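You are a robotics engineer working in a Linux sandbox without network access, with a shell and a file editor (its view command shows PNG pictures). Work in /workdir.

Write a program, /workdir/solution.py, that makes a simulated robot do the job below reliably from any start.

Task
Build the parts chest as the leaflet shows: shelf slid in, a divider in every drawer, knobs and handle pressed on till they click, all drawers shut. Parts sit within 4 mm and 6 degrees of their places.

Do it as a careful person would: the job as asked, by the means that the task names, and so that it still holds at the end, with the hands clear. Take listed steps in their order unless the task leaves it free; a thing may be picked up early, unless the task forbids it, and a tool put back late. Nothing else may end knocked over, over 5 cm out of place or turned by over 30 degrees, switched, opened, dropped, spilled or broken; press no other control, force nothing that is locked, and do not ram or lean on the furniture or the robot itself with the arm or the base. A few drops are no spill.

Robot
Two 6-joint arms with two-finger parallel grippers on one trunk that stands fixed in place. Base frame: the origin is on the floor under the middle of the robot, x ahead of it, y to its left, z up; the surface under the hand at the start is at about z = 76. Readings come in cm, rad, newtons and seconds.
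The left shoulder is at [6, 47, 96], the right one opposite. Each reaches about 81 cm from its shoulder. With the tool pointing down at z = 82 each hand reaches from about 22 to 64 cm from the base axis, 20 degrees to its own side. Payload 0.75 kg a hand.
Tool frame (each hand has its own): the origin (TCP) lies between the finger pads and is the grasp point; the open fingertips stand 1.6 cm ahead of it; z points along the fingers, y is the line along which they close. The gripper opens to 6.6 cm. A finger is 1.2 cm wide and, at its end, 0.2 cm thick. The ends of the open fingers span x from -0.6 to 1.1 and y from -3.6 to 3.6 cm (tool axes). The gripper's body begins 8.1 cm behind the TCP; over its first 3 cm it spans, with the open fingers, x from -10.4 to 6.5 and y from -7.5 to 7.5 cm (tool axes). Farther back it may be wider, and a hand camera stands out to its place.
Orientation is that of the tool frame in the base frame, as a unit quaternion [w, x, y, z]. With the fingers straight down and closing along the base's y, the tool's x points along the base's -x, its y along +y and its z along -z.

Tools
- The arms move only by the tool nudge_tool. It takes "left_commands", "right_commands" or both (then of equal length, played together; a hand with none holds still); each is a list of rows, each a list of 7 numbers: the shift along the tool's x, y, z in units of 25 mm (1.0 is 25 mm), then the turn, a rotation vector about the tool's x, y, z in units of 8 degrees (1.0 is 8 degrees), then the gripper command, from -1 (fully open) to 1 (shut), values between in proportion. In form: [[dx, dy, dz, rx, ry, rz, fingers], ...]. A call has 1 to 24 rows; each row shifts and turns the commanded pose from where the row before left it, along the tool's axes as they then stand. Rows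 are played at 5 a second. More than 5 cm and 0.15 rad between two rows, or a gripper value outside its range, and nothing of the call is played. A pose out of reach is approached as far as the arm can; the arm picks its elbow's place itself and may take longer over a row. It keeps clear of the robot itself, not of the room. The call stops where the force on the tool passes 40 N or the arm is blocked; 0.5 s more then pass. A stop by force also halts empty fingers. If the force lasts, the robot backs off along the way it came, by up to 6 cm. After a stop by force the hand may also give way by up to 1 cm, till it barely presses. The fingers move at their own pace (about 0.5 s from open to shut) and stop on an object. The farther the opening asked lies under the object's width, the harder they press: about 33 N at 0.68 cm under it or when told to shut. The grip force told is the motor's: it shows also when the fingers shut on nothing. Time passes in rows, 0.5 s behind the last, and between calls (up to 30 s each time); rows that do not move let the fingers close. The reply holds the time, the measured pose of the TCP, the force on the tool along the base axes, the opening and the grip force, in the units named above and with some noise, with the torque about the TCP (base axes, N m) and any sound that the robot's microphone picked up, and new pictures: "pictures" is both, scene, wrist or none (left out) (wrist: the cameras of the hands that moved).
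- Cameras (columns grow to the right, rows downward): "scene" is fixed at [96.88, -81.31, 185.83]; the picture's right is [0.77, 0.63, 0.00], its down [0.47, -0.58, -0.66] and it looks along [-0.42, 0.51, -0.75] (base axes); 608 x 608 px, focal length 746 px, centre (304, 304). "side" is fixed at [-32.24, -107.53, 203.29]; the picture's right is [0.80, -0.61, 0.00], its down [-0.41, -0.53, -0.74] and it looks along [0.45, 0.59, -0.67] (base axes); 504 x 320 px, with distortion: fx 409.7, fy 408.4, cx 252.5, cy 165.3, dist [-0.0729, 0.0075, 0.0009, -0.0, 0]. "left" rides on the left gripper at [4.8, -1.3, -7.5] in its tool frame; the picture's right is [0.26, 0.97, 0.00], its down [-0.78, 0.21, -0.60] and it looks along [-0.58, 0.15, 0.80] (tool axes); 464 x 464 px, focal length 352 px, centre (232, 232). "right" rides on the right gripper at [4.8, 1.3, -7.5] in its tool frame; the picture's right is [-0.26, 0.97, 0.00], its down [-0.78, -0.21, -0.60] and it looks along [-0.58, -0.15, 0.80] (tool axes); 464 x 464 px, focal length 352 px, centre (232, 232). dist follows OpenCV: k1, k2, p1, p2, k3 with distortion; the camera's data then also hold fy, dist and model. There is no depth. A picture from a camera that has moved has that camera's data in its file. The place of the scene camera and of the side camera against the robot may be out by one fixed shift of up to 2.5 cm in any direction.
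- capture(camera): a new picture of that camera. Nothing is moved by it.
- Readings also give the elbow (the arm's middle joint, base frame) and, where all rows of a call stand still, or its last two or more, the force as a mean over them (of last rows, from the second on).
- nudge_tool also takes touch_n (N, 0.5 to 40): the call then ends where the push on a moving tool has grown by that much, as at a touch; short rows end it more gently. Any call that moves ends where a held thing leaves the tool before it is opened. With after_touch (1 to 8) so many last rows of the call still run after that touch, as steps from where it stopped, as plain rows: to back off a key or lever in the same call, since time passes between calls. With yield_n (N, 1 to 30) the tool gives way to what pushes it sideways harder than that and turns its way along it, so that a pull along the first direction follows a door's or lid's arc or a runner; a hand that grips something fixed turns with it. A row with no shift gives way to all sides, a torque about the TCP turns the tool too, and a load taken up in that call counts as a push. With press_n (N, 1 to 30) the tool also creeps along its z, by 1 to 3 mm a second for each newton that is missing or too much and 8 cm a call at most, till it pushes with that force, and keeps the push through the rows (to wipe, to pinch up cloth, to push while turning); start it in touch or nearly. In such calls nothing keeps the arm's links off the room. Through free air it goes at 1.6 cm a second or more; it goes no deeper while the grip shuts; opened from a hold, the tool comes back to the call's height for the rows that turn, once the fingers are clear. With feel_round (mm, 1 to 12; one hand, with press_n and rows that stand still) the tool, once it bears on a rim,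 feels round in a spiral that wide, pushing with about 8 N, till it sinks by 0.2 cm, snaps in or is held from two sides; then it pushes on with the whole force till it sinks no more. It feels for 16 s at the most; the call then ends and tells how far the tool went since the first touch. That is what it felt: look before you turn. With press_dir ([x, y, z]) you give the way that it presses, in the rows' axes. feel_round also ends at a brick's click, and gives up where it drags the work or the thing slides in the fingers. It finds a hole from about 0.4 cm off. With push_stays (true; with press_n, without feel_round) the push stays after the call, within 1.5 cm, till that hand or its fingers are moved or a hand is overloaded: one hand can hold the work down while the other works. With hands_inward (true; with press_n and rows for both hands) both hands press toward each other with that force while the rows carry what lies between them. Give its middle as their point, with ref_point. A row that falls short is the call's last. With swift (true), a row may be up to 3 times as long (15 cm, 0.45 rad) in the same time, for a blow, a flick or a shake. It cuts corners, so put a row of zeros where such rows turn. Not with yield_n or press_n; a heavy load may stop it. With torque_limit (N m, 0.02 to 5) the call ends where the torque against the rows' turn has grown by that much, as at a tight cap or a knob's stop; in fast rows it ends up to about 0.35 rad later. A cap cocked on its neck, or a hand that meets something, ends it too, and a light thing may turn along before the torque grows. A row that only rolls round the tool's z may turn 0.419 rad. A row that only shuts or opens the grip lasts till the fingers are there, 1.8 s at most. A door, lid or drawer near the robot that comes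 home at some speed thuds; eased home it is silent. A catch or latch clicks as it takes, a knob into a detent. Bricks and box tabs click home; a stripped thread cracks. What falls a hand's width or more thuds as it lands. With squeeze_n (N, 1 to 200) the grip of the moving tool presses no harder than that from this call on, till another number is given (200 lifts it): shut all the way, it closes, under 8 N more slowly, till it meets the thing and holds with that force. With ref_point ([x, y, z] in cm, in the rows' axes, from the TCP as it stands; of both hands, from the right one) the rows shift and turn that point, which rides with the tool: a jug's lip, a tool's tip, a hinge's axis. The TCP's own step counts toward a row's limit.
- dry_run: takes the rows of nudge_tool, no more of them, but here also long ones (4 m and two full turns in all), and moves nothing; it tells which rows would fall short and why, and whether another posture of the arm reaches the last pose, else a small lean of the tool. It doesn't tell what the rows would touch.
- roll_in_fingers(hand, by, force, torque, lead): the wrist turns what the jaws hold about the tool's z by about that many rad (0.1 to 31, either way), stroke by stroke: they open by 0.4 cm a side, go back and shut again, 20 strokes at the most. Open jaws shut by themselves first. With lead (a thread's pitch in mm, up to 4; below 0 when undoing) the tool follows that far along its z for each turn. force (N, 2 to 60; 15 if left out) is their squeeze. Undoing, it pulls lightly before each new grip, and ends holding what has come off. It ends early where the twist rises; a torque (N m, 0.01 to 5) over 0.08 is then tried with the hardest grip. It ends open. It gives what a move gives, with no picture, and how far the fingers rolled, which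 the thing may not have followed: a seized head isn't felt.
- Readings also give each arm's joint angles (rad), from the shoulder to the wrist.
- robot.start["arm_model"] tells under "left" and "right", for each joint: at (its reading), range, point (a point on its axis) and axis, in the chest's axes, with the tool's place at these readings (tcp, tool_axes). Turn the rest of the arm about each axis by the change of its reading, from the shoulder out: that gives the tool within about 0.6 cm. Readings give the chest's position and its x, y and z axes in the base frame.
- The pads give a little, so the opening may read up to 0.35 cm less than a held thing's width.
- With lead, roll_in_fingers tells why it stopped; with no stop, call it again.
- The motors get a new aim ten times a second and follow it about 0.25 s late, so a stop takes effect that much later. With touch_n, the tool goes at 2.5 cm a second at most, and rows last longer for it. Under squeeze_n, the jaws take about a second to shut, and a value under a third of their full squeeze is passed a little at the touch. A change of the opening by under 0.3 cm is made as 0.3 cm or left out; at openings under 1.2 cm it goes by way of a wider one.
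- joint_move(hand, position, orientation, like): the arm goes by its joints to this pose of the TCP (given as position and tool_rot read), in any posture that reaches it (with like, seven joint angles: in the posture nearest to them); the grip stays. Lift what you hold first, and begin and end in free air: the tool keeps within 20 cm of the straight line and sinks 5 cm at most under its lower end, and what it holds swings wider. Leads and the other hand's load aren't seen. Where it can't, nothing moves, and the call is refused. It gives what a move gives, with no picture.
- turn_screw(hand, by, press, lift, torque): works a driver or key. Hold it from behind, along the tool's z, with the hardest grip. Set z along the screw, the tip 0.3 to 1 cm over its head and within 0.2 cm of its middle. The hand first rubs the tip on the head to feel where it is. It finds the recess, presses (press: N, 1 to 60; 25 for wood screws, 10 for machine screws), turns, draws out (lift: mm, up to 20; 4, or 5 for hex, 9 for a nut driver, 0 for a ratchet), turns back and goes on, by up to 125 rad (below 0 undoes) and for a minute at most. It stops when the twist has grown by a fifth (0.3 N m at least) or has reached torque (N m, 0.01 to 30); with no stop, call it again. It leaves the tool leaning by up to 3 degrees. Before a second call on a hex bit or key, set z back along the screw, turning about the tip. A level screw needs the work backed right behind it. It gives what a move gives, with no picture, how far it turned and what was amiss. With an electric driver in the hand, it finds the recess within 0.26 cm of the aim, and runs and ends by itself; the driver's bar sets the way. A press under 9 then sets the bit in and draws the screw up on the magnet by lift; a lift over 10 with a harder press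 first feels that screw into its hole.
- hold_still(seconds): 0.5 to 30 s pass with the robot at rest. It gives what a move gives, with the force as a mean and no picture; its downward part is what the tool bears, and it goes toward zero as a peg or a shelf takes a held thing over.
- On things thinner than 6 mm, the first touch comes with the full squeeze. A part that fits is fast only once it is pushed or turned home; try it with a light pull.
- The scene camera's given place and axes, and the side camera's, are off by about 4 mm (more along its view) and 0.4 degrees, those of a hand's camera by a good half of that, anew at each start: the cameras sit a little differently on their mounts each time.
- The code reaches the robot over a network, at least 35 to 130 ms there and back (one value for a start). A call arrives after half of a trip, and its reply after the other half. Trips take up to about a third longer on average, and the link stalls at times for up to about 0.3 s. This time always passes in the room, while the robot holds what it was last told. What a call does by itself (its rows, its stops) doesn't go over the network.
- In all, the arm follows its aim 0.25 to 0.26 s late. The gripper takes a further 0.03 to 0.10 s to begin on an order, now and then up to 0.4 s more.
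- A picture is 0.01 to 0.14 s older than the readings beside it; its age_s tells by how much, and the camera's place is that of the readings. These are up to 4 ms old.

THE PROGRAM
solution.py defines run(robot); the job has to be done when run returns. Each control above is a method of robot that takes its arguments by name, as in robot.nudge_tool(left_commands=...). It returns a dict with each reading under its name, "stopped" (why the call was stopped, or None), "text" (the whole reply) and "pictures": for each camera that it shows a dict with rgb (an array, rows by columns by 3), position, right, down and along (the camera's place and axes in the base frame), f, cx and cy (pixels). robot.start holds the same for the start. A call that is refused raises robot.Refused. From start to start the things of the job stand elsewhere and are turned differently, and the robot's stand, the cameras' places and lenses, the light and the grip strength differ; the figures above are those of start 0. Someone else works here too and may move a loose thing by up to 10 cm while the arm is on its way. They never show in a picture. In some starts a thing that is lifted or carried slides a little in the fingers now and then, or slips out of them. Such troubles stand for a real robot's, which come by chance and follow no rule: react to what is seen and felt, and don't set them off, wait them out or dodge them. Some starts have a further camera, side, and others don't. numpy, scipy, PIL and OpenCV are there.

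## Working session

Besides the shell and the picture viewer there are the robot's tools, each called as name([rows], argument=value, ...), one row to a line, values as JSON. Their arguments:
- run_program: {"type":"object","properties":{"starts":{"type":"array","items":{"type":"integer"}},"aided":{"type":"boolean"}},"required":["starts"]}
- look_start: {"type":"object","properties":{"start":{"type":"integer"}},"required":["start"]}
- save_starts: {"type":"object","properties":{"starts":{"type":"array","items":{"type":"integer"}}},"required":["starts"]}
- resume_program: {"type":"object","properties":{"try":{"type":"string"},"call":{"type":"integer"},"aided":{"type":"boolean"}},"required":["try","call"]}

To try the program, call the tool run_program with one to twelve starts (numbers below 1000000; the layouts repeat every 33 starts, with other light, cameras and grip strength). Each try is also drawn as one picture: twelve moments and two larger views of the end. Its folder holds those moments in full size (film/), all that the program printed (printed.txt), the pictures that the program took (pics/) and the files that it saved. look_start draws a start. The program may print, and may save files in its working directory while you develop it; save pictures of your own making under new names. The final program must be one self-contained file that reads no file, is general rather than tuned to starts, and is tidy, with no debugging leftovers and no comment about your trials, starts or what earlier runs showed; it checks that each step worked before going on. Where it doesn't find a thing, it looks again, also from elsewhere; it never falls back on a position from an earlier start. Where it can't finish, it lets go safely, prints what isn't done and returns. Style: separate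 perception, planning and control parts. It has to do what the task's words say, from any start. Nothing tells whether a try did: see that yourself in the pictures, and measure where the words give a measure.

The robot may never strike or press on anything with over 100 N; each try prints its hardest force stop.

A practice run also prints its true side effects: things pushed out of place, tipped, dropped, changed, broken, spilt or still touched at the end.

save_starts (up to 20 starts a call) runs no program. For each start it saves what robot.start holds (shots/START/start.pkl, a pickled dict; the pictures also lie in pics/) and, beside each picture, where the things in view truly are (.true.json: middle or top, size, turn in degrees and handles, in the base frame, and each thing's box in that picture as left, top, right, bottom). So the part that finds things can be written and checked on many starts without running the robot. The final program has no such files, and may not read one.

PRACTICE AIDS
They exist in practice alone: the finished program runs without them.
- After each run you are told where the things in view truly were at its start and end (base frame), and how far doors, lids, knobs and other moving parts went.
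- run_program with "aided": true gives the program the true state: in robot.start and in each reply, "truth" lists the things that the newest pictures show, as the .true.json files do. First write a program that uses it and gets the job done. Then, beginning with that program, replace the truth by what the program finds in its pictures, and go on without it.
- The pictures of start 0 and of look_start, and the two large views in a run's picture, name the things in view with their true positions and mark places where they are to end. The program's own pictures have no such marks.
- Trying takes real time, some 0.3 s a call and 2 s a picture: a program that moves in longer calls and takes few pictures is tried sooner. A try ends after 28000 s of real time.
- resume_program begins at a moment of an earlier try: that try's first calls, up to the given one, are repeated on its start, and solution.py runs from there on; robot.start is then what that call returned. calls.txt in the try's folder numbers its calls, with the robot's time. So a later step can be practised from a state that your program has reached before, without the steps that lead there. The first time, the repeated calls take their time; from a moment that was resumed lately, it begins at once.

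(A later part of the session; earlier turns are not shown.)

```bash
cd /workdir/dev; wc -l src/*
```

```text
    23 src/00_head.py
   130 src/10_geometry.py
   136 src/20_kinematics.py
   198 src/25_shapes.py
   194 src/30_views.py
   206 src/40_edges.py
   287 src/45_finding.py
   139 src/47_stock.py
    66 src/48_closeup.py
    77 src/50_relief.py
   102 src/52_grips.py
   263 src/55_routes.py
   218 src/56_paths.py
   136 src/57_fittings.py
   130 src/58_stations.py
   212 src/60_control.py
   354 src/70_skills.py
   167 src/75_docking.py
   283 src/80_job.py
  3321 total
```

```bash
cd /workdir/dev; cat src/75*; cat src/57*
```

```text
# ---------------------------------------------------------------------------
# Control: bringing a held part into its seat by sight
# ---------------------------------------------------------------------------

DITHER = [(0, 0), (0, 0), (0, 0), (1, 0), (-1, 0), (0, 1), (0, -1), (2, 0), (-2, 0)]
RIM_DEPTH = 0.1


class Docking:
    """Steers the part in a hand to its seat on a target that stands on the bench or is in the other hand.

    way is the direction in which it goes in, tips are its foremost points and lead is their middle. The two
    arms' ideas of the room differ a little: anchor is the target's frame as the part's own hand sees it.
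    skew is how much farther along the camera's line of sight the part has been felt to be than it looks.
    """

    def __init__(self, worker, hand, target, seat, way, *tips):
        self.worker, self.hand, self.part, self.target = worker, hand, hand.held, target
        self.seat, self.way, self.tips, self.lead = seat, way, np.array(tips, float), np.mean(tips, axis=0)
        self.anchor, self.doubt, self.skew = target.frame, 2.0, 0 * Z
        self.other = worker.other(hand)
        self.watched = self.other.held is target

    def goal(self, offset):
        """The tool's pose with the part at an offset from its seat."""
        return self.anchor @ shifted(self.seat, offset - self.skew) @ inverse(self.hand.hold)

    def tip_offsets(self):
        """How far the tips are from their seated places, along the target's axes."""
        self.follow_target()
        here = inverse(self.anchor) @ self.hand.tool @ self.hand.hold
        return apply(here, self.tips) - apply(self.seat, self.tips) + self.skew

    def offset(self):
        return self.tip_offsets().mean(0)

    def follow_target(self):
        if self.other.held is self.target:
            frame = self.other.tool @ self.other.hold
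            self.anchor, self.target.frame = frame @ inverse(self.target.frame) @ self.anchor, frame

    def post_watcher(self, offsets, sights, bearings):
        """Sends the free hand to look at some points of the target, best along one of the bearings."""
        hand, watcher, worker = self.hand, self.other, self.worker
        tools = [self.goal(offset) for offset in offsets]
        blockers = Solids(worker.world.placed(self.part) + self.part.placed(tools[0] @ hand.hold)
                          + [(hand_shape(round(hand.opening, 1)), tools[0])])
        bodies = [body_balls(hand.arm, tool, hand.opening) for tool in [hand.tool] + tools]
        with contextlib.suppress(NoWay):
            goal = plan_watch(watcher.arm, worker.relief(), blockers, bodies, apply(self.anchor, sights),
                              [self.anchor[:3, :3] @ unit(bearing) for bearing in bearings])
            log("WATCH", dd(self.anchor, goal @ watcher.arm.mount)[:3])
            worker.go(watcher, goal, FULL_OPENING)
            self.watched = True

    def sight(self, spread):
        """Measures the part and the target in the pictures of both hands; returns the pictures."""
        hand, other, part, target = self.hand, self.other, self.part, self.target
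        views = self.worker.rig.look(*[hand, other][:1 + self.watched])
        self.follow_target()
        part.frame = hand.tool @ hand.hold
        slides = held_ways(part.shape, hand.tool, part.frame, 0.15, 2 * DEG)
        moves = (held_ways(target.shape, other.tool, target.frame, 0.15, 2 * DEG) if other.held is target
                 else level_ways(spread, 8 * spread * DEG) + tilting_ways(0.06, 0.15 * DEG))
        apart, none = free_ways(0.15 * self.doubt, 0.35 * DEG * self.doubt), np.zeros((6, 6))
        part_ways, target_ways = np.vstack([slides, none, none]), np.vstack([none, moves, none])
        anchor_ways = np.vstack([none, moves, ways_about(apart, part.frame, self.anchor)])
        sightings = []
        for view in views:
            if view.arm is hand.arm:
                pair = [(part.look, part.frame, part_ways), (target.look, self.anchor, anchor_ways)]
            else:
                pair = [(part.look, target.frame @ inverse(self.anchor) @ part.frame,
                         np.vstack([slides, none, -apart])), (target.look, target.frame, target_ways)]
            others = self.worker.blockers(view, part, target)
            sightings += [(shape, frame, view, others + [before[:2]], ways)
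                          for (shape, frame, ways), before in zip(pair, pair[::-1])]
        mix, qualities = fit_together(sightings)
        for view, pair in zip(views, zip(qualities[::2], qualities[1::2])):
            holder = hand if view.arm is hand.arm else other
            support, count = pair[holder is other]
            if holder.held and support < 0.5 and count >= 12:
                self.worker.measure_hold(holder, view)
                raise Failure(f"the {holder.held.shape.name} has slid in the fingers")
        if not any(support > 0.55 and count >= 10 for support, count in qualities[1::2]):
            raise Failure(f"the {target.shape.name} is not seen where it was")
        part.frame = nudged(part.frame, mix @ part_ways)
        target.frame, self.anchor = nudged(target.frame, mix @ target_ways), nudged(self.anchor, mix @ anchor_ways)
        if not self.watched:
            target.frame = self.anchor
        hand.hold = inverse(hand.tool) @ part.frame
        if other.held is target:
            other.hold = inverse(other.tool) @ target.frame
        self.doubt = max(0.5, self.doubt / 2)
        report(self, views)
        return views

    def move(self, *offsets, step=0.8):
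        self.follow_target()
        self.hand.bear([self.goal(offset) for offset in offsets], step)

    def steer(self, offset):
        """Moves the part to an offset from its seat, with its leading point exactly on the line."""
        self.follow_target()
        self.hand.steer(self.goal(offset), 0.06, 6, 0.8, apply(self.hand.hold, self.lead),
                        self.anchor[:3, :3] @ self.way, 0.6 * DEG)
        log("steer", self.offset() - offset)

    def feel_depth(self, error):
        """Only one camera sees a knob, and judges its distance poorly: a pin that bears on the rim tells it better."""
        eye = apply(inverse(self.anchor) @ self.hand.tool, self.hand.arm.mount[:3, 3])
        ray = apply(self.seat, self.lead) + self.offset() - eye
        self.skew = self.skew + ray * np.clip(error, -0.15, 0.4) / (ray @ self.way)
        log("skew", self.skew)

    def attempts(self, mouth, entry, play):
        """Takes the leading point into the mouth, which lies that far before the seat, time after time.

        entry lists the points of its way in, told from the mouth; it is lined up at the first. Pauses whenever
        the leading point is seen well past the mouth and the tips are off their way by less than play.
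        """
        sideways = np.array([axis for axis in np.eye(3) if axis @ self.way == 0])
        entry, door = np.array(entry, float), -mouth * self.way

        def astray():
            return np.linalg.norm((self.tip_offsets() - entry[-1] - (line - door) / 2) @ sideways.T, axis=1).max()

        def entered():
            self.sight(0.25)
            depth = (self.offset() - door) @ self.way
            log("ENTERED", round(depth, 2), "of", entry[-1] @ self.way, ((self.tip_offsets() - entry[-1]) @ sideways.T).ravel())
            return depth > 0.5 * entry[-1] @ self.way and astray() < play

        for dither in DITHER:
            line = door + 0.4 * play * (dither @ sideways)
            for back, spread in ((0.5, 0.25), (0, 0.1)):
                self.sight(spread)
                self.steer(line + entry[0] - back * self.way)
            self.move(*line + entry[1:], step=0.4)
            inside = entered()
            if not inside and self.part.shape is HANDLE and astray() < play:
                self.hand.feel_round(self.anchor[:3, :3] @ self.way)
                inside = entered()
            if inside:
                yield
            elif self.part.shape is KNOB:
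                self.feel_depth(RIM_DEPTH - (self.offset() - door) @ self.way)
            self.hand.move(self.goal(self.offset() - self.way * ((self.offset() - door) @ self.way + 1.2)), 0.8)
        raise Failure(f"the {self.part.shape.name} does not go in")

    def enter(self, mouth, entry, play):
        next(self.attempts(mouth, entry, play))

    def press(self, forces, twist=0.0):
        hands = [self.hand] + [self.other] * (self.other.held is self.target)
        point = apply(self.hand.tool @ self.hand.hold, self.lead)
        return self.worker.press(hands, self.anchor[:3, :3] @ self.way, point, forces, twist)

    def leave(self, short, *retreat):
        """Lets go of the part, which is that much short of its seat, and draws the hand back by way of some offsets."""
        hand = self.hand
        self.worker.world.fit(self.part, self.target, self.seat, -short * self.way)
        stops = [hand.arm.within_reach(shifted(hand.tool, offset)) for offset in retreat]
        hand.refuge = stops[-1]
        hand.release()
        for stop in stops:
            hand.move(stop)
# ---------------------------------------------------------------------------
# Planning: where the parts belong and how the hands get them there
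# ---------------------------------------------------------------------------

SHELF_SEAT = pose((0.05, 0, CASE_LEDGE))
DIVIDER_SEAT = pose(GROOVE)
KNOB_SEAT = pose(HOLE)
BAYS = [pose((0, y, z + 0.06)) for z in (CASE_FLOOR, CASE_LEDGE + SHELF_PLATE) for y in (-BAY_PITCH, 0, BAY_PITCH)]
HANDLE_SEAT = pose((0, 0, SOCKET_TOP))
MOUTH_GAP = 1.0

# The ways of a part's back into the case's mouth. Below the shelf a drawer has to duck under the ledges.
SHELF_ENTRY, UPPER_ENTRY = [(-0.35, 0, 0.4), (0.9, 0, 0.4)], [(-0.15, 0, 0.31), (0.85, 0, 0.33)]
LOWER_ENTRY = [(-0.35, 0.07, 0.3), (0.3, 0.09, 0.3), (0.45, 0.07, -0.18), (1.1, 0.04, -0.08)]


def twins(seat):
    """The seats of a part that is the same either way round."""
    return [seat, turned(seat)]


def shortfall(tool, opening):
    """How far a tool pose, given in the case's frame, has to be drawn back to stay before the case's front."""
    fingers, balls = apply(tool, finger_points(round(opening, 1))), apply(tool, BALLS) + BALL_RADIUS * (X - Z)
    points = np.vstack([fingers[fingers[:, 2] < CASE_TOP + 1], balls[balls[:, 2] < SOCKET_TOP]])
    return max(0.0, np.max(points[:, 0], initial=-np.inf) - CASE_FRONT + 0.4)


def mouth_depth(shape, seat):
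    """How far a part slides from where its back meets the case's front to its seat."""
    return seat[0, 3] + shape.high[0] - CASE_FRONT


def slide_stations(shape, seat, grip):
    """Tool poses in the case's frame at which a part starts to slide in and at which it is let go."""
    tool = seat @ grip.pose
    short = shortfall(tool, grip.opening)
    if seat[0, 3] - short < CASE_FRONT + 1.0:
        return []
    return [shifted(tool, -X * back) for back in (mouth_depth(shape, seat) + MOUTH_GAP, short)]


def station_costs(arm, relief, targets, stations, opening):
    """For each frame of the target, the cost of working at the most awkward of some tool poses on it."""
    if not stations:
        return np.full(len(targets), np.inf)
    costs = np.max([arm.strain(targets @ station) for station in stations], axis=0)
    reached = np.flatnonzero(costs < np.inf)
    costs[reached] += np.max([relief.crowding(targets[reached] @ station, opening) for station in stations], axis=0)
    return costs


def slide_costs(arm, relief, cases, shape, seats, grips):
    """The cost of sliding a part into the case: a row for each frame of the case and a column for each grip."""
    costs = np.stack([np.min([station_costs(arm, relief, cases, slide_stations(shape, seat, grip), grip.opening)
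                              for seat in seats], axis=0) for grip in grips], 1)
    reached = np.flatnonzero(costs.min(1) < np.inf)
    waiting = shifted(seats[0], -X * (mouth_depth(shape, seats[0]) + 2 * MOUTH_GAP) + 0.9 * Z)
    load = np.vstack([shape.underside] + [apply(KNOB_SEAT, KNOB.underside)] * (shape is DRAWER))
    level = flat_poses(flat_state(cases[reached]))
    costs[reached[~relief.clears(level @ waiting, load, 0.8)]] = np.inf
    return costs


def handle_costs(arm, relief, cases, grip):
    """The cost of setting the handle on cases at these frames: a column for each way round.

    Best the hand's own camera is low enough to see the pin, and the other hand's has the free leg before it.
    """
    return np.stack([station_costs(arm, relief, cases, [shifted(tool, Z * z) for z in (0.3, 3)], grip.opening)
                     + 12 * ramp(arm.sign * cases[:, 1, :3] @ tool[:3, 3], -0.5, -3) + 5 * (tool[2, 0] > 0.5)
                     for tool in (seat @ grip.pose for seat in twins(HANDLE_SEAT))], 1)


def divider_costs(arm, relief, drawers, grip):
    """The cost of setting a divider into drawers at these frames: a column for each way round."""
    seated = [drawers @ seat @ grip.pose for seat in twins(DIVIDER_SEAT)]
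    return np.stack([np.maximum(pose_costs(arm, relief, tools, grip.opening),
                                arm.strain(shifted(tools, Z * (DRAWER_TOP + 2))))
                     + relief.crowding(hovering(tools), FULL_OPENING) / 2 for tools in seated], 1)


def plan_watch(arm, relief, blockers, bodies, sights, bearings):
    """A pose from which an open hand's camera sees most of some points, best along one of the bearings.

    blockers are the solids that may hide them, bodies the balls of the other arm that it has to keep off.
    """
    middle = sights.mean(0)
    options = list(itertools.product(np.arange(-180, 180, 15) * DEG, (-10, 5, 20, 35), (0, -25, 25), (17, 21, 26, 32)))
    tools = np.array([pose(axes=tool_axes(yaw, pitch * DEG, lean * DEG)) for yaw, pitch, lean, _ in options])
    reach = np.array([option[3] for option in options])
    rays = (tools @ arm.mount)[:, :3, :3] @ unit([0, -0.12, 1])
    eyes = middle - rays * reach[:, None]
    tools[:, :3, 3] = eyes - tools[:, :3, :3] @ arm.mount[:3, 3]
    costs = arm.strain(tools) + reach / 4 + 6 * (1 - np.max(rays @ np.transpose(bearings), axis=1))
    costs[~relief.clears_hand(tools, FULL_OPENING, 1.6, 1.6)] = np.inf
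    best = (np.inf, None)
    for index in np.argsort(costs):
        if costs[index] >= best[0]:
            break
        gap = min(gap_between(body_balls(arm, tools[index], FULL_OPENING), body) for body in bodies)
        if gap > 4:
            best = min(best, (costs[index] + 12 * blockers.hide(eyes[index], sights).mean(), index))
    if best[1] is None:
        raise NoWay(f"the {arm.side} hand finds no place to watch from")
    return tools[best[1]]


def meeting_rolls(drawer_tool, knob_tool):
    """The rolls of the knob at which the two hands pass each other, with a cost for each.

    The tools' poses are given in the frames of the parts that they hold.
    """
    holder = body_balls(None, drawer_tool, 5.1)
    gaps = {roll: gap_between(holder, body_balls(None, KNOB_SEAT @ pose(axes=rot_x(roll * DEG)) @ knob_tool, 3.2))
            for roll in (-60, -45, -30, 30, 45, 60)}
    return [(roll, abs(roll) / 25 + max(0.0, 4.0 - gap)) for roll, gap in gaps.items() if gap > 2.0]


def plan_meeting(holder, presser, relief, drawer_tool, knob_tool):
    """Where in the air two hands best press a knob on: the drawer's frame and the knob's seat."""
    edge = relief.edge
    level = np.array([flat_pose(x, y, yaw * DEG, TABLE_Z + height) for x in edge + np.array([4, 7, 10, 13])
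                      for y in (0, 8, 16) for yaw in range(60, 121, 15) for height in (4.5, 6.5, 9, 13)])
    best = (np.inf, None, None)
    for (roll, cost), share in itertools.product(meeting_rolls(drawer_tool, knob_tool), (0, 0.5)):
        frames = level @ pose(axes=rot_x(-share * roll * DEG))
        seat = KNOB_SEAT @ pose(axes=rot_x(roll * DEG))
        totals = (cost + share + (frames[:, 2, 3] - TABLE_Z) / 3 + 3 * ramp(frames[:, 0, 3], edge + 9, edge + 4)
                  + station_costs(holder, relief, frames, [drawer_tool, shifted(drawer_tool, -3 * X)], FULL_OPENING)
                  + station_costs(presser, relief, frames, [shifted(seat @ knob_tool, X * x) for x in (-4, 3)], 3.2))
        totals[~relief.clears(frames, DRAWER.underside, 1.2, 1.2)] = np.inf
        best = min(best, (totals.min(), frames[totals.argmin()], seat), key=lambda entry: entry[0])
    if best[0] == np.inf:
        raise NoWay("no room for the hands to meet")
    return best[1:]
```

```bash
cd /workdir/dev; cat src/80*; cat src/58*
```

```text
# ---------------------------------------------------------------------------
# Control: the steps of the leaflet
# ---------------------------------------------------------------------------

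HOME = 0.25
KNOB_FORCES, HANDLE_FORCES = (7, 13, 16.5, 19), (6, 13, 20, 26, 31, 36)
PATIENCE, MOST_STEPS = 7, 120


class Builder(Worker):
    """Fits the parts together."""

    def __init__(self, rig):
        super().__init__(rig)
        self.stations = Stations(self.world, self.left.arm, self.right.arm)
        self.checked, self.trouble = False, None

    def loose(self, shape, without=None):
        """The things of a shape that are not fitted anywhere and have no part of some other shape."""
        things = [thing for thing in self.world.all(shape) if not thing.parts(without)]
        if not things:
            raise Failure(f"no {shape.name} is found")
        return things

    @property
    def case(self):
        return self.loose(CASE)[0]

    def choose(self, things, worth):
        """The thing to do a step with. It counts as having failed until the step is done."""
        thing = self.stations.readiest(things, worth)
        thing.setbacks += 1
        return thing

    def gauge(self, part, target, view):
        """Measures how far a part is from being home; returns its target's frame as seen, or None."""
        frame = self.measure(target, view)
        short = fit_seated(part, target, frame, WAYS_IN[part.shape], view)
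        if short is None:
            return None
        part.home = short < HOME and part.shape is not HANDLE
        part.frame = shifted(part.seat, -WAYS_IN[part.shape] * max(short, 0.0))
        return frame

    def push_home(self, part, target):
        """Pushes a part with the shut fingertips until it is seen, or for the handle heard, to be home."""
        ways, unseen = [(arm, push) for arm in self.free_arms for push in PUSHES[part.shape]], 0
        self.open_up(target, lambda relief, frames: push_costs(ways, part, relief, frames).min(1))
        for aside in (0, 0, 2.3, -2.3, 0):
            costs = push_costs(ways, part, self.relief(target), target.frame[None])[0]
            if costs.min() == np.inf:
                raise NoWay(f"no way to push the {part.shape.name} home")
            arm, push = ways[costs.argmin()]
            hand = self.rig.hands[arm.side]
            log("PUSH HOME", part.shape.name, hand.side, push.yaw, push.pitch, push.lean, costs.min())
            lookout = target.frame @ push_poses(part, push)[0]
            frame = self.gauge(part, target, self.travel_and_look(hand, lookout, FULL_OPENING))
            if part.home:
                return
            if frame is None:
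                arm.setbacks[push] += 1
                unseen += 1
                if unseen == 3:
                    self.world.unfit(part, target)
                    break
                continue
            frame = frame @ pose(Y * aside * (part.shape is HANDLE))
            lookout, start, end = (frame @ tool for tool in push_poses(part, push))
            hand.open_to(0)
            hand.steer(start, 0.12, 4)
            if part.shape is HANDLE:
                hand.bear([shifted(start, -0.6 * Z)], 0.5)
                part.home = self.press([hand], -Z, apply(hand.tool, FINGERTIP), HANDLE_FORCES)
            else:
                hand.bear([end], 0.5)
                log("pushed", dd(end, hand.tool))
            part.frame = part.seat
            hand.follow([straight(hand.tool, start, 2.0), straight(start, lookout, 2.0)])
            if part.home:
                return
        raise Failure(f"the {part.shape.name} does not go home")

    def slide_in(self, hand, seat, entry):
        """Sets the part in a hand into the case's front, as deep as the fingers can follow."""
        part, case = hand.held, self.case
        docking = Docking(self, hand, case, seat, X, X * part.shape.high[0])
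        mouth = mouth_depth(part.shape, seat)
        self.travel(hand, docking.goal(entry[0][2] * Z - X * (mouth + 1.6)))
        if part.shape is SHELF:
            side = self.other(hand).arm.sign
            sights = [(CASE_FRONT - back, side * 8.2, seat[2, 3] + z) for back in (0.1, 1.5) for z in (0.7, 2, 3.5)]
            docking.post_watcher([-X * mouth, -X * 2], sights, [(1, -0.5 * side, -0.5)])
        docking.enter(mouth, entry, 0.5)
        short = shortfall(seat @ inverse(hand.hold), hand.grip.opening)
        docking.move(entry[-1][2] / 2 * Z - X * short)
        docking.sight(0.25)
        log("SLID", docking.offset(), -short)
        if -docking.offset()[0] > mouth - part.shape.high[0] - 0.5:
            raise Failure(f"the {part.shape.name} sticks in the case")
        docking.leave(-docking.offset()[0], *np.array([(-0.2, 0, 1.0), (-3.0, 0, 3.0)]) @ case.frame[:3, :3].T)

    def set_upright(self, drawer):
        self.shift(drawer, lambda relief, frames: np.where(frames[:, 2, 2] < UPRIGHT, np.inf, 0.0))

    def fit_shelf(self):
        """Afterward the bench is looked over again, for what the shelf and the case have hidden."""
        shelf, case = self.loose(SHELF)[0], self.case
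        case.setbacks += 1
        self.shift(case, self.stations.case_for_shelf)
        hand = self.fetch(shelf, self.stations.shelf_ways(self.relief(case, shelf), case))
        if hand.grip.yaw:
            hand.hold = turned(hand.hold)
        self.slide_in(hand, SHELF_SEAT, SHELF_ENTRY)
        self.regroup()

    def divider_ways(self, hand):
        """The divider that the hand holds or can best take, and the ways to take it."""
        if hand.held:
            return hand.held, [(hand.arm, hand.grip, 0.0)]
        divider = self.choose(self.loose(DIVIDER), lambda relief, frames: np.full(1, np.inf))
        costs = grip_costs(hand.arm, self.relief(divider), divider.frame[None], DIVIDER_GRIPS)[0]
        if costs.min() == np.inf:
            self.make_room_at(divider, functools.partial(readiness, [(hand.arm, grip, 0.0) for grip in DIVIDER_GRIPS]))
        return divider, finite_ways(hand.arm, DIVIDER_GRIPS, costs)

    def store_drawers(self):
        """Clears the middle of the bench of the drawers that wait for their knobs."""
        for drawer in self.world.all(DRAWER):
            if drawer.fitted and not drawer.parts(KNOB) and drawer.frame[1, 3] < STORE_Y - 2:
                self.shift(drawer, self.stations.stored(self.stations.holding_ways))

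    def fit_divider(self):
        hand = self.right
        self.store_drawers()
        divider, ways = self.divider_ways(hand)
        if not ways:
            return

        def worth(relief, frames):
            return self.stations.dividing_costs(ways, relief, frames).min(1)

        drawer = self.choose(self.loose(DRAWER, DIVIDER), worth)
        self.shift(drawer, worth)
        relief = self.relief(drawer, divider)
        if not hand.held:
            self.take(hand, divider, ways[self.stations.dividing_costs(ways, relief, drawer.frame[None]).argmin()][1])
        seat = twins(DIVIDER_SEAT)[divider_costs(hand.arm, relief, drawer.frame[None], hand.grip).argmin()]
        mouth = DRAWER_TOP - GROOVE[2]
        docking = Docking(self, hand, drawer, seat, -Z, 0 * Z)
        self.travel(hand, docking.goal(Z * (mouth + 1.5)))
        sights = [(GROOVE[0] + x, y, DRAWER_TOP + 0.2) for x in (-0.5, 0.5) for y in (-2.4, 0, 2.4)]
        docking.post_watcher([Z * mouth, 0 * Z], sights, [(1, 0, -0.7), (-1, 0, -0.7)])
        evidence = [facing_evidence(drawer, docking.anchor if view.arm is hand.arm else drawer.frame, [view],
                                    self.blockers(view, drawer)) for view in docking.sight(0.3)]
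        log("FACING", np.round(evidence, 1))
        if sum(evidence) < 0:
            drawer.frame, docking.anchor, docking.seat = map(turned, (drawer.frame, docking.anchor, seat))
        docking.enter(mouth, [0.35 * Z, -1.3 * Z], 0.25)
        docking.move(-Z * 0.05, step=0.5)
        log("DOWN", docking.offset())
        docking.leave(HOME, hovering(hand.tool)[:3, 3] - hand.tool[:3, 3])
        self.gauge(divider, drawer, self.rig.views(hand.open_to(FULL_OPENING, pictures="wrist"))[0])

    def fit_knob(self):
        stations = self.stations
        for_holding = functools.partial(readiness, stations.holding_ways)
        for_pressing = functools.partial(readiness, stations.knob_ways)
        drawer = self.choose(self.loose(DRAWER, KNOB), for_holding)
        self.shift(drawer, for_holding)
        knob = self.choose(self.loose(KNOB), for_pressing)
        self.shift(knob, for_pressing)
        self.shift(drawer, for_holding)
        presser = self.fetch(knob, stations.knob_ways)
        holder, grip = self.best_way(drawer, stations.holding_ways)
        frame, seat = plan_meeting(holder.arm, presser.arm, self.relief(drawer), grip.pose, presser.grip.pose)
        log("MEET", desc(frame), dd(KNOB_SEAT, seat))
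        waiting = frame @ seat @ presser.grip.pose
        self.travel(presser, shifted(waiting, Y * (-18 - waiting[1, 3]) + Z))
        self.take(holder, drawer, grip)
        self.check_hold(holder, self.travel_and_look(holder, frame @ inverse(holder.hold)))
        docking = Docking(self, presser, drawer, seat, X, X * PIN_LENGTH)
        self.travel(presser, docking.goal(-X * 4))
        docking.sight(0.25)
        docking.steer(-X * (PIN_LENGTH + 1.5))
        for _ in docking.attempts(PIN_LENGTH, [-0.35 * X, 0.6 * X], 0.3):
            if docking.press(KNOB_FORCES, 5 * DEG):
                break
            fingers = apply(inverse(presser.hold), finger_points(round(presser.opening, 1)))
            if fingers[np.abs(fingers[:, 2]) < 2.5, 0].max() > 0:
                raise Failure("the knob has slid too far back between the fingers")
        docking.seat = KNOB_SEAT
        docking.leave(0, Z - 5 * drawer.frame[:3, 0])
        self.park(presser)
        self.put_down(holder, stations.stored(stations.sliding_ways))

    def fit_drawer(self):
        case = self.case
        if not case.parts(DRAWER):
            self.shift(case, self.stations.case_for_drawers)
        for part in case.fitted:
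            if not part.home:
                return self.push_home(part, case)
        bay = next(bay for bay in BAYS if all(part.seat is not bay for part in case.fitted))
        ways = self.stations.bay_ways(self.relief(case), case, bay)
        if not ways:
            return self.open_up(case, lambda relief, frames: slide_costs(
                self.left.arm, relief, frames, DRAWER, [bay], SLIDING_GRIPS).min(1))
        drawer = self.choose(self.loose(DRAWER), functools.partial(readiness, ways))
        self.slide_in(self.fetch(drawer, ways), bay, UPPER_ENTRY if bay[2, 3] > CASE_LEDGE else LOWER_ENTRY)

    def fit_handle(self):
        handle, case = self.loose(HANDLE)[0], self.case
        self.open_up(case, self.stations.case_for_handle)
        relief = self.relief(handle)
        hand = self.fetch(handle, self.stations.handle_ways(relief, case))
        seat = twins(HANDLE_SEAT)[handle_costs(hand.arm, relief, case.frame[None], hand.grip).argmin()]
        docking = Docking(self, hand, case, seat, -Z, *[(0, y, -HANDLE_PIN) for y in (-SOCKET_Y, SOCKET_Y)])
        self.travel(hand, docking.goal(Z * 3))
        sights = [(x, y, SOCKET_TOP + 0.4) for x in (-0.6, 0.6) for y in (-SOCKET_Y, SOCKET_Y)]
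        gripped = np.sign((seat @ inverse(hand.hold))[1, 3])
        docking.post_watcher([Z, 0 * Z], sights, [(x, gripped, -0.65) for x in (-0.5, 0.5)])
        docking.sight(0.3)
        docking.enter(HANDLE_PIN, [0.35 * Z, -0.5 * Z], 0.35)
        clicked = docking.press(HANDLE_FORCES[:2])
        docking.leave(0 if clicked else HOME, Z - 4 * hand.tool[:3, 2])

    def check_drawers(self):
        """Has every drawer looked at once more."""
        for drawer in self.case.parts(DRAWER):
            drawer.home = False
        self.checked = True

    def undone(self):
        """The steps that are left, each with its name, in the leaflet's order."""
        holders = self.world.things + self.world.lost
        holders += [part for thing in holders for part in thing.parts(DRAWER)]
        steps = [("setting a drawer upright", functools.partial(self.set_upright, thing))
                 for thing in self.world.things if thing.askew and thing not in self.held]
        for shape, step in ((SHELF, self.fit_shelf), (DIVIDER, self.fit_divider), (KNOB, self.fit_knob),
                            (DRAWER, self.fit_drawer), (HANDLE, self.fit_handle)):
            fitted = [(part, target) for target in holders for part in target.parts(shape)]
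            steps += [(f"pushing a {shape.name} home", functools.partial(self.push_home, part, target))
                      for part, target in fitted if not part.home and not part.shaken]
            steps += [(f"fitting a {shape.name}", step)] * (STOCK[shape] - len(fitted))
        return steps + [("checking that the drawers are shut", self.check_drawers)] * (not self.checked)

    def build(self):
        """Does the steps one by one. After a failure it looks the bench over and goes on from what it finds."""
        failures, recovery = 0, self.survey
        for _ in range(MOST_STEPS):
            if not self.undone() or failures >= PATIENCE:
                return
            try:
                if recovery:
                    recovery()
                _, step = self.undone()[0]
                log("=====", _)
                step()
                failures, recovery = 0, None
                self.forget_setbacks()
            except MISHAPS as mishap:
                log("FAILURE", mishap, where(), "" if isinstance(mishap, Failure) else "NUMERIC")
                failures, self.trouble = failures + 1, mishap
                recovery = self.regroup if self.world.edge else self.survey

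    def forget_setbacks(self):
        self.world.shunned.clear()
        for hand in self.hands:
            hand.arm.setbacks.clear()
        for thing in self.world.things:
            thing.setbacks = 0


def run(robot):
    builder = Builder(Rig(robot))
    builder.build()
    builder.let_go()
    left = collections.Counter(name for name, _ in builder.undone())
    if left:
        print("Not done:", ", ".join(f"{name} ({count})" for name, count in left.items()))
        print("Last trouble:", builder.trouble)
    else:
        print("The chest is built.")
# ---------------------------------------------------------------------------
# Planning: where things have to stand for each step, and which hand takes them how
# ---------------------------------------------------------------------------

STORE_Y, WATCHED_Y = 17.0, -15.0
# How the case may creep over the bench while the drawers are pushed in
CREEPS = [pose(2.5 * X, rot_z(yaw * DEG)) for yaw in (-7, 3)]
WAYS_IN = {SHELF: X, DRAWER: X, DIVIDER: -Z, HANDLE: -Z}


def finite_ways(arm, grips, costs):
    return [(arm, grip, cost) for grip, cost in zip(grips, costs) if cost < np.inf]


def push_poses(part, push):
    """Tool poses on a part's target: to look at the part from, to start pushing at and to end at."""
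    short = distance(part.frame, part.seat)
    start, end = (shifted(part.seat @ push.approach, -WAYS_IN[part.shape] * back) for back in (short + 0.6, -0.3))
    return hovering(shifted(start, -WAYS_IN[part.shape] * 1.2)), start, end


def push_costs(ways, part, relief, targets):
    """The cost of pushing a part home: a row for each frame of its target and a column for each way (arm, push)."""
    return np.stack([station_costs(arm, relief, targets, push_poses(part, push), 1.0)
                     + push.price(arm) for arm, push in ways], 1)


class Stations:
    """The costs of the places at which the steps may be done, and the ways (arm, grip, cost of going on) to do them.

    The right arm fits the shelf, the dividers and the knobs; the left one holds the drawers and slides them in.
    """

    def __init__(self, world, left, right):
        self.world, self.left, self.right = world, left, right
        self.reaches = {}

    def hindered(self, relief, cases, margin):
        """For each frame of the case, the number of other parts from which it alone keeps the hands."""
        counts = np.zeros(len(cases))
        for thing in [thing for thing in relief.things if thing.shape in PARTS]:
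            key = thing, thing.frame.tobytes()
            if key not in self.reaches:
                bare = Relief(self.world, *[other for other in self.world.things if other.shape in PARTS])
                self.reaches[key] = reaching_points((self.left, self.right), bare, thing)
            if self.reaches[key]:
                counts += in_the_way(cases, self.reaches[key], margin)
        return counts

    @property
    def handle_grips(self):
        return BAR_GRIPS if any(handle.frame[2, 2] > 0.5 for handle in self.world.all(HANDLE)) else LEG_GRIPS

    def case_for_handle(self, relief, frames):
        arms = (self.left, self.right)
        setting = np.min([handle_costs(arm, relief, frames, grip)
                          for arm in arms for grip in self.handle_grips], axis=(0, 2))
        pushing = np.min([arm.strain(frames @ shifted(HANDLE_SEAT @ push.approach, 4 * Z)) + push.cost
                          for arm in arms for push in PUSHES[HANDLE] if push.yaw == 0], axis=0)
        return 0.7 * setting + 0.3 * pushing

    def filling_costs(self, relief, frames):
        costs = 1.5 * np.max([slide_costs(self.left, relief, frames, DRAWER, [bay], DRAWER_GRIPS[5:6])[:, 0]
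                              for bay in BAYS[:3:2]], axis=0)
        good = np.flatnonzero(costs < np.inf)
        costs[good] += self.case_for_handle(relief, frames[good])
        costs[good[~relief.clears(frames[good], CASE.underside, 0.2, -1.0)]] = np.inf
        return costs

    def case_for_drawers(self, relief, frames):
        """Once filled the case stays, so all parts have to be within reach, and the handle has to be set on there."""
        costs = self.filling_costs(relief, frames)
        good = np.flatnonzero(costs < np.inf)
        cases = frames[good]
        costs[good] += np.sum([np.clip(self.filling_costs(relief, cases @ creep) - costs[good], 0, 20) / 3
                               for creep in CREEPS], axis=0)
        for handle in self.world.all(HANDLE):
            costs[good] += 12 * ramp(np.linalg.norm(cases[:, :2, 3] - handle.frame[:2, 3], axis=1), 19, 13)
        costs[good] += np.where(self.hindered(relief, cases, 0.4) > 0, np.inf, 5 * self.hindered(relief, cases, 1.3))
        return costs

    def case_for_shelf(self, relief, frames):
        """The left hand has to be able to look into the case's front."""
        costs = 1.5 * slide_costs(self.right, relief, frames, SHELF, [SHELF_SEAT], SHELF_GRIPS[3:5]).max(1)
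        costs[(frames[:, 1, 3] < WATCHED_Y) | (frames[:, 1, 0] > 0.6)] = np.inf
        good = np.flatnonzero(costs < np.inf)
        costs[good] += np.minimum(self.case_for_drawers(relief, frames[good]), MOVE_PRICE)
        costs[good] += 1.5 * MOVE_PRICE * np.sqrt(self.hindered(relief, frames[good], 1.0))
        return costs

    def shelf_ways(self, relief, case):
        costs = slide_costs(self.right, relief, case.frame[None], SHELF, twins(SHELF_SEAT), SHELF_GRIPS)[0]
        return finite_ways(self.right, SHELF_GRIPS, costs)

    def dividing_costs(self, ways, relief, drawers):
        costs = np.stack([divider_costs(arm, relief, drawers, grip).min(1) + cost for arm, grip, cost in ways], 1)
        return np.where(drawers[:, 1:2, 3] > WATCHED_Y, costs, np.inf)

    def stored(self, ways):
        return lambda relief, frames: readiness(ways, relief, frames) + 2 * MOVE_PRICE * (frames[:, 1, 3] < STORE_Y)

    @property
    def holding_ways(self):
        """A drawer that gets its knob is held at its back, best with the camera looking at its front."""
        return [(self.left, grip, 10.0 * (grip.yaw == 0)) for grip in DRAWER_GRIPS
                if grip.tips[0] > 2 and grip.tips[2] < 2 and grip.pitch in (-20, 42)]

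    @property
    def knob_ways(self):
        return [(self.right, grip, (grip.pitch - 22) / 6) for grip in KNOB_GRIPS if grip.yaw == 0 and grip.pitch >= 20]

    @property
    def sliding_ways(self):
        return [(self.left, grip, 0.0) for grip in DRAWER_GRIPS[5:7]]

    def bay_ways(self, relief, case, bay):
        costs = slide_costs(self.left, relief, case.frame[None], DRAWER, [bay], SLIDING_GRIPS)[0]
        return finite_ways(self.left, SLIDING_GRIPS, costs)

    def handle_ways(self, relief, case):
        grips = LEG_GRIPS + BAR_GRIPS * (self.handle_grips is BAR_GRIPS)
        return [way for arm in (self.left, self.right) for way in finite_ways(
            arm, grips, [handle_costs(arm, relief, case.frame[None], grip).min() for grip in grips])]

    def readiest(self, things, worth):
        """The thing that stands best for a step, or else the one that is easiest to move."""
        def rank(thing):
            moving = 2 * MOVE_PRICE + taking_cost((self.left, self.right), self.world, thing) + thing.frame[1, 3] / 20
            return min(worth(Relief(self.world, thing), thing.frame[None])[0], moving) + 3 * thing.setbacks
        return min(things, key=rank)
```

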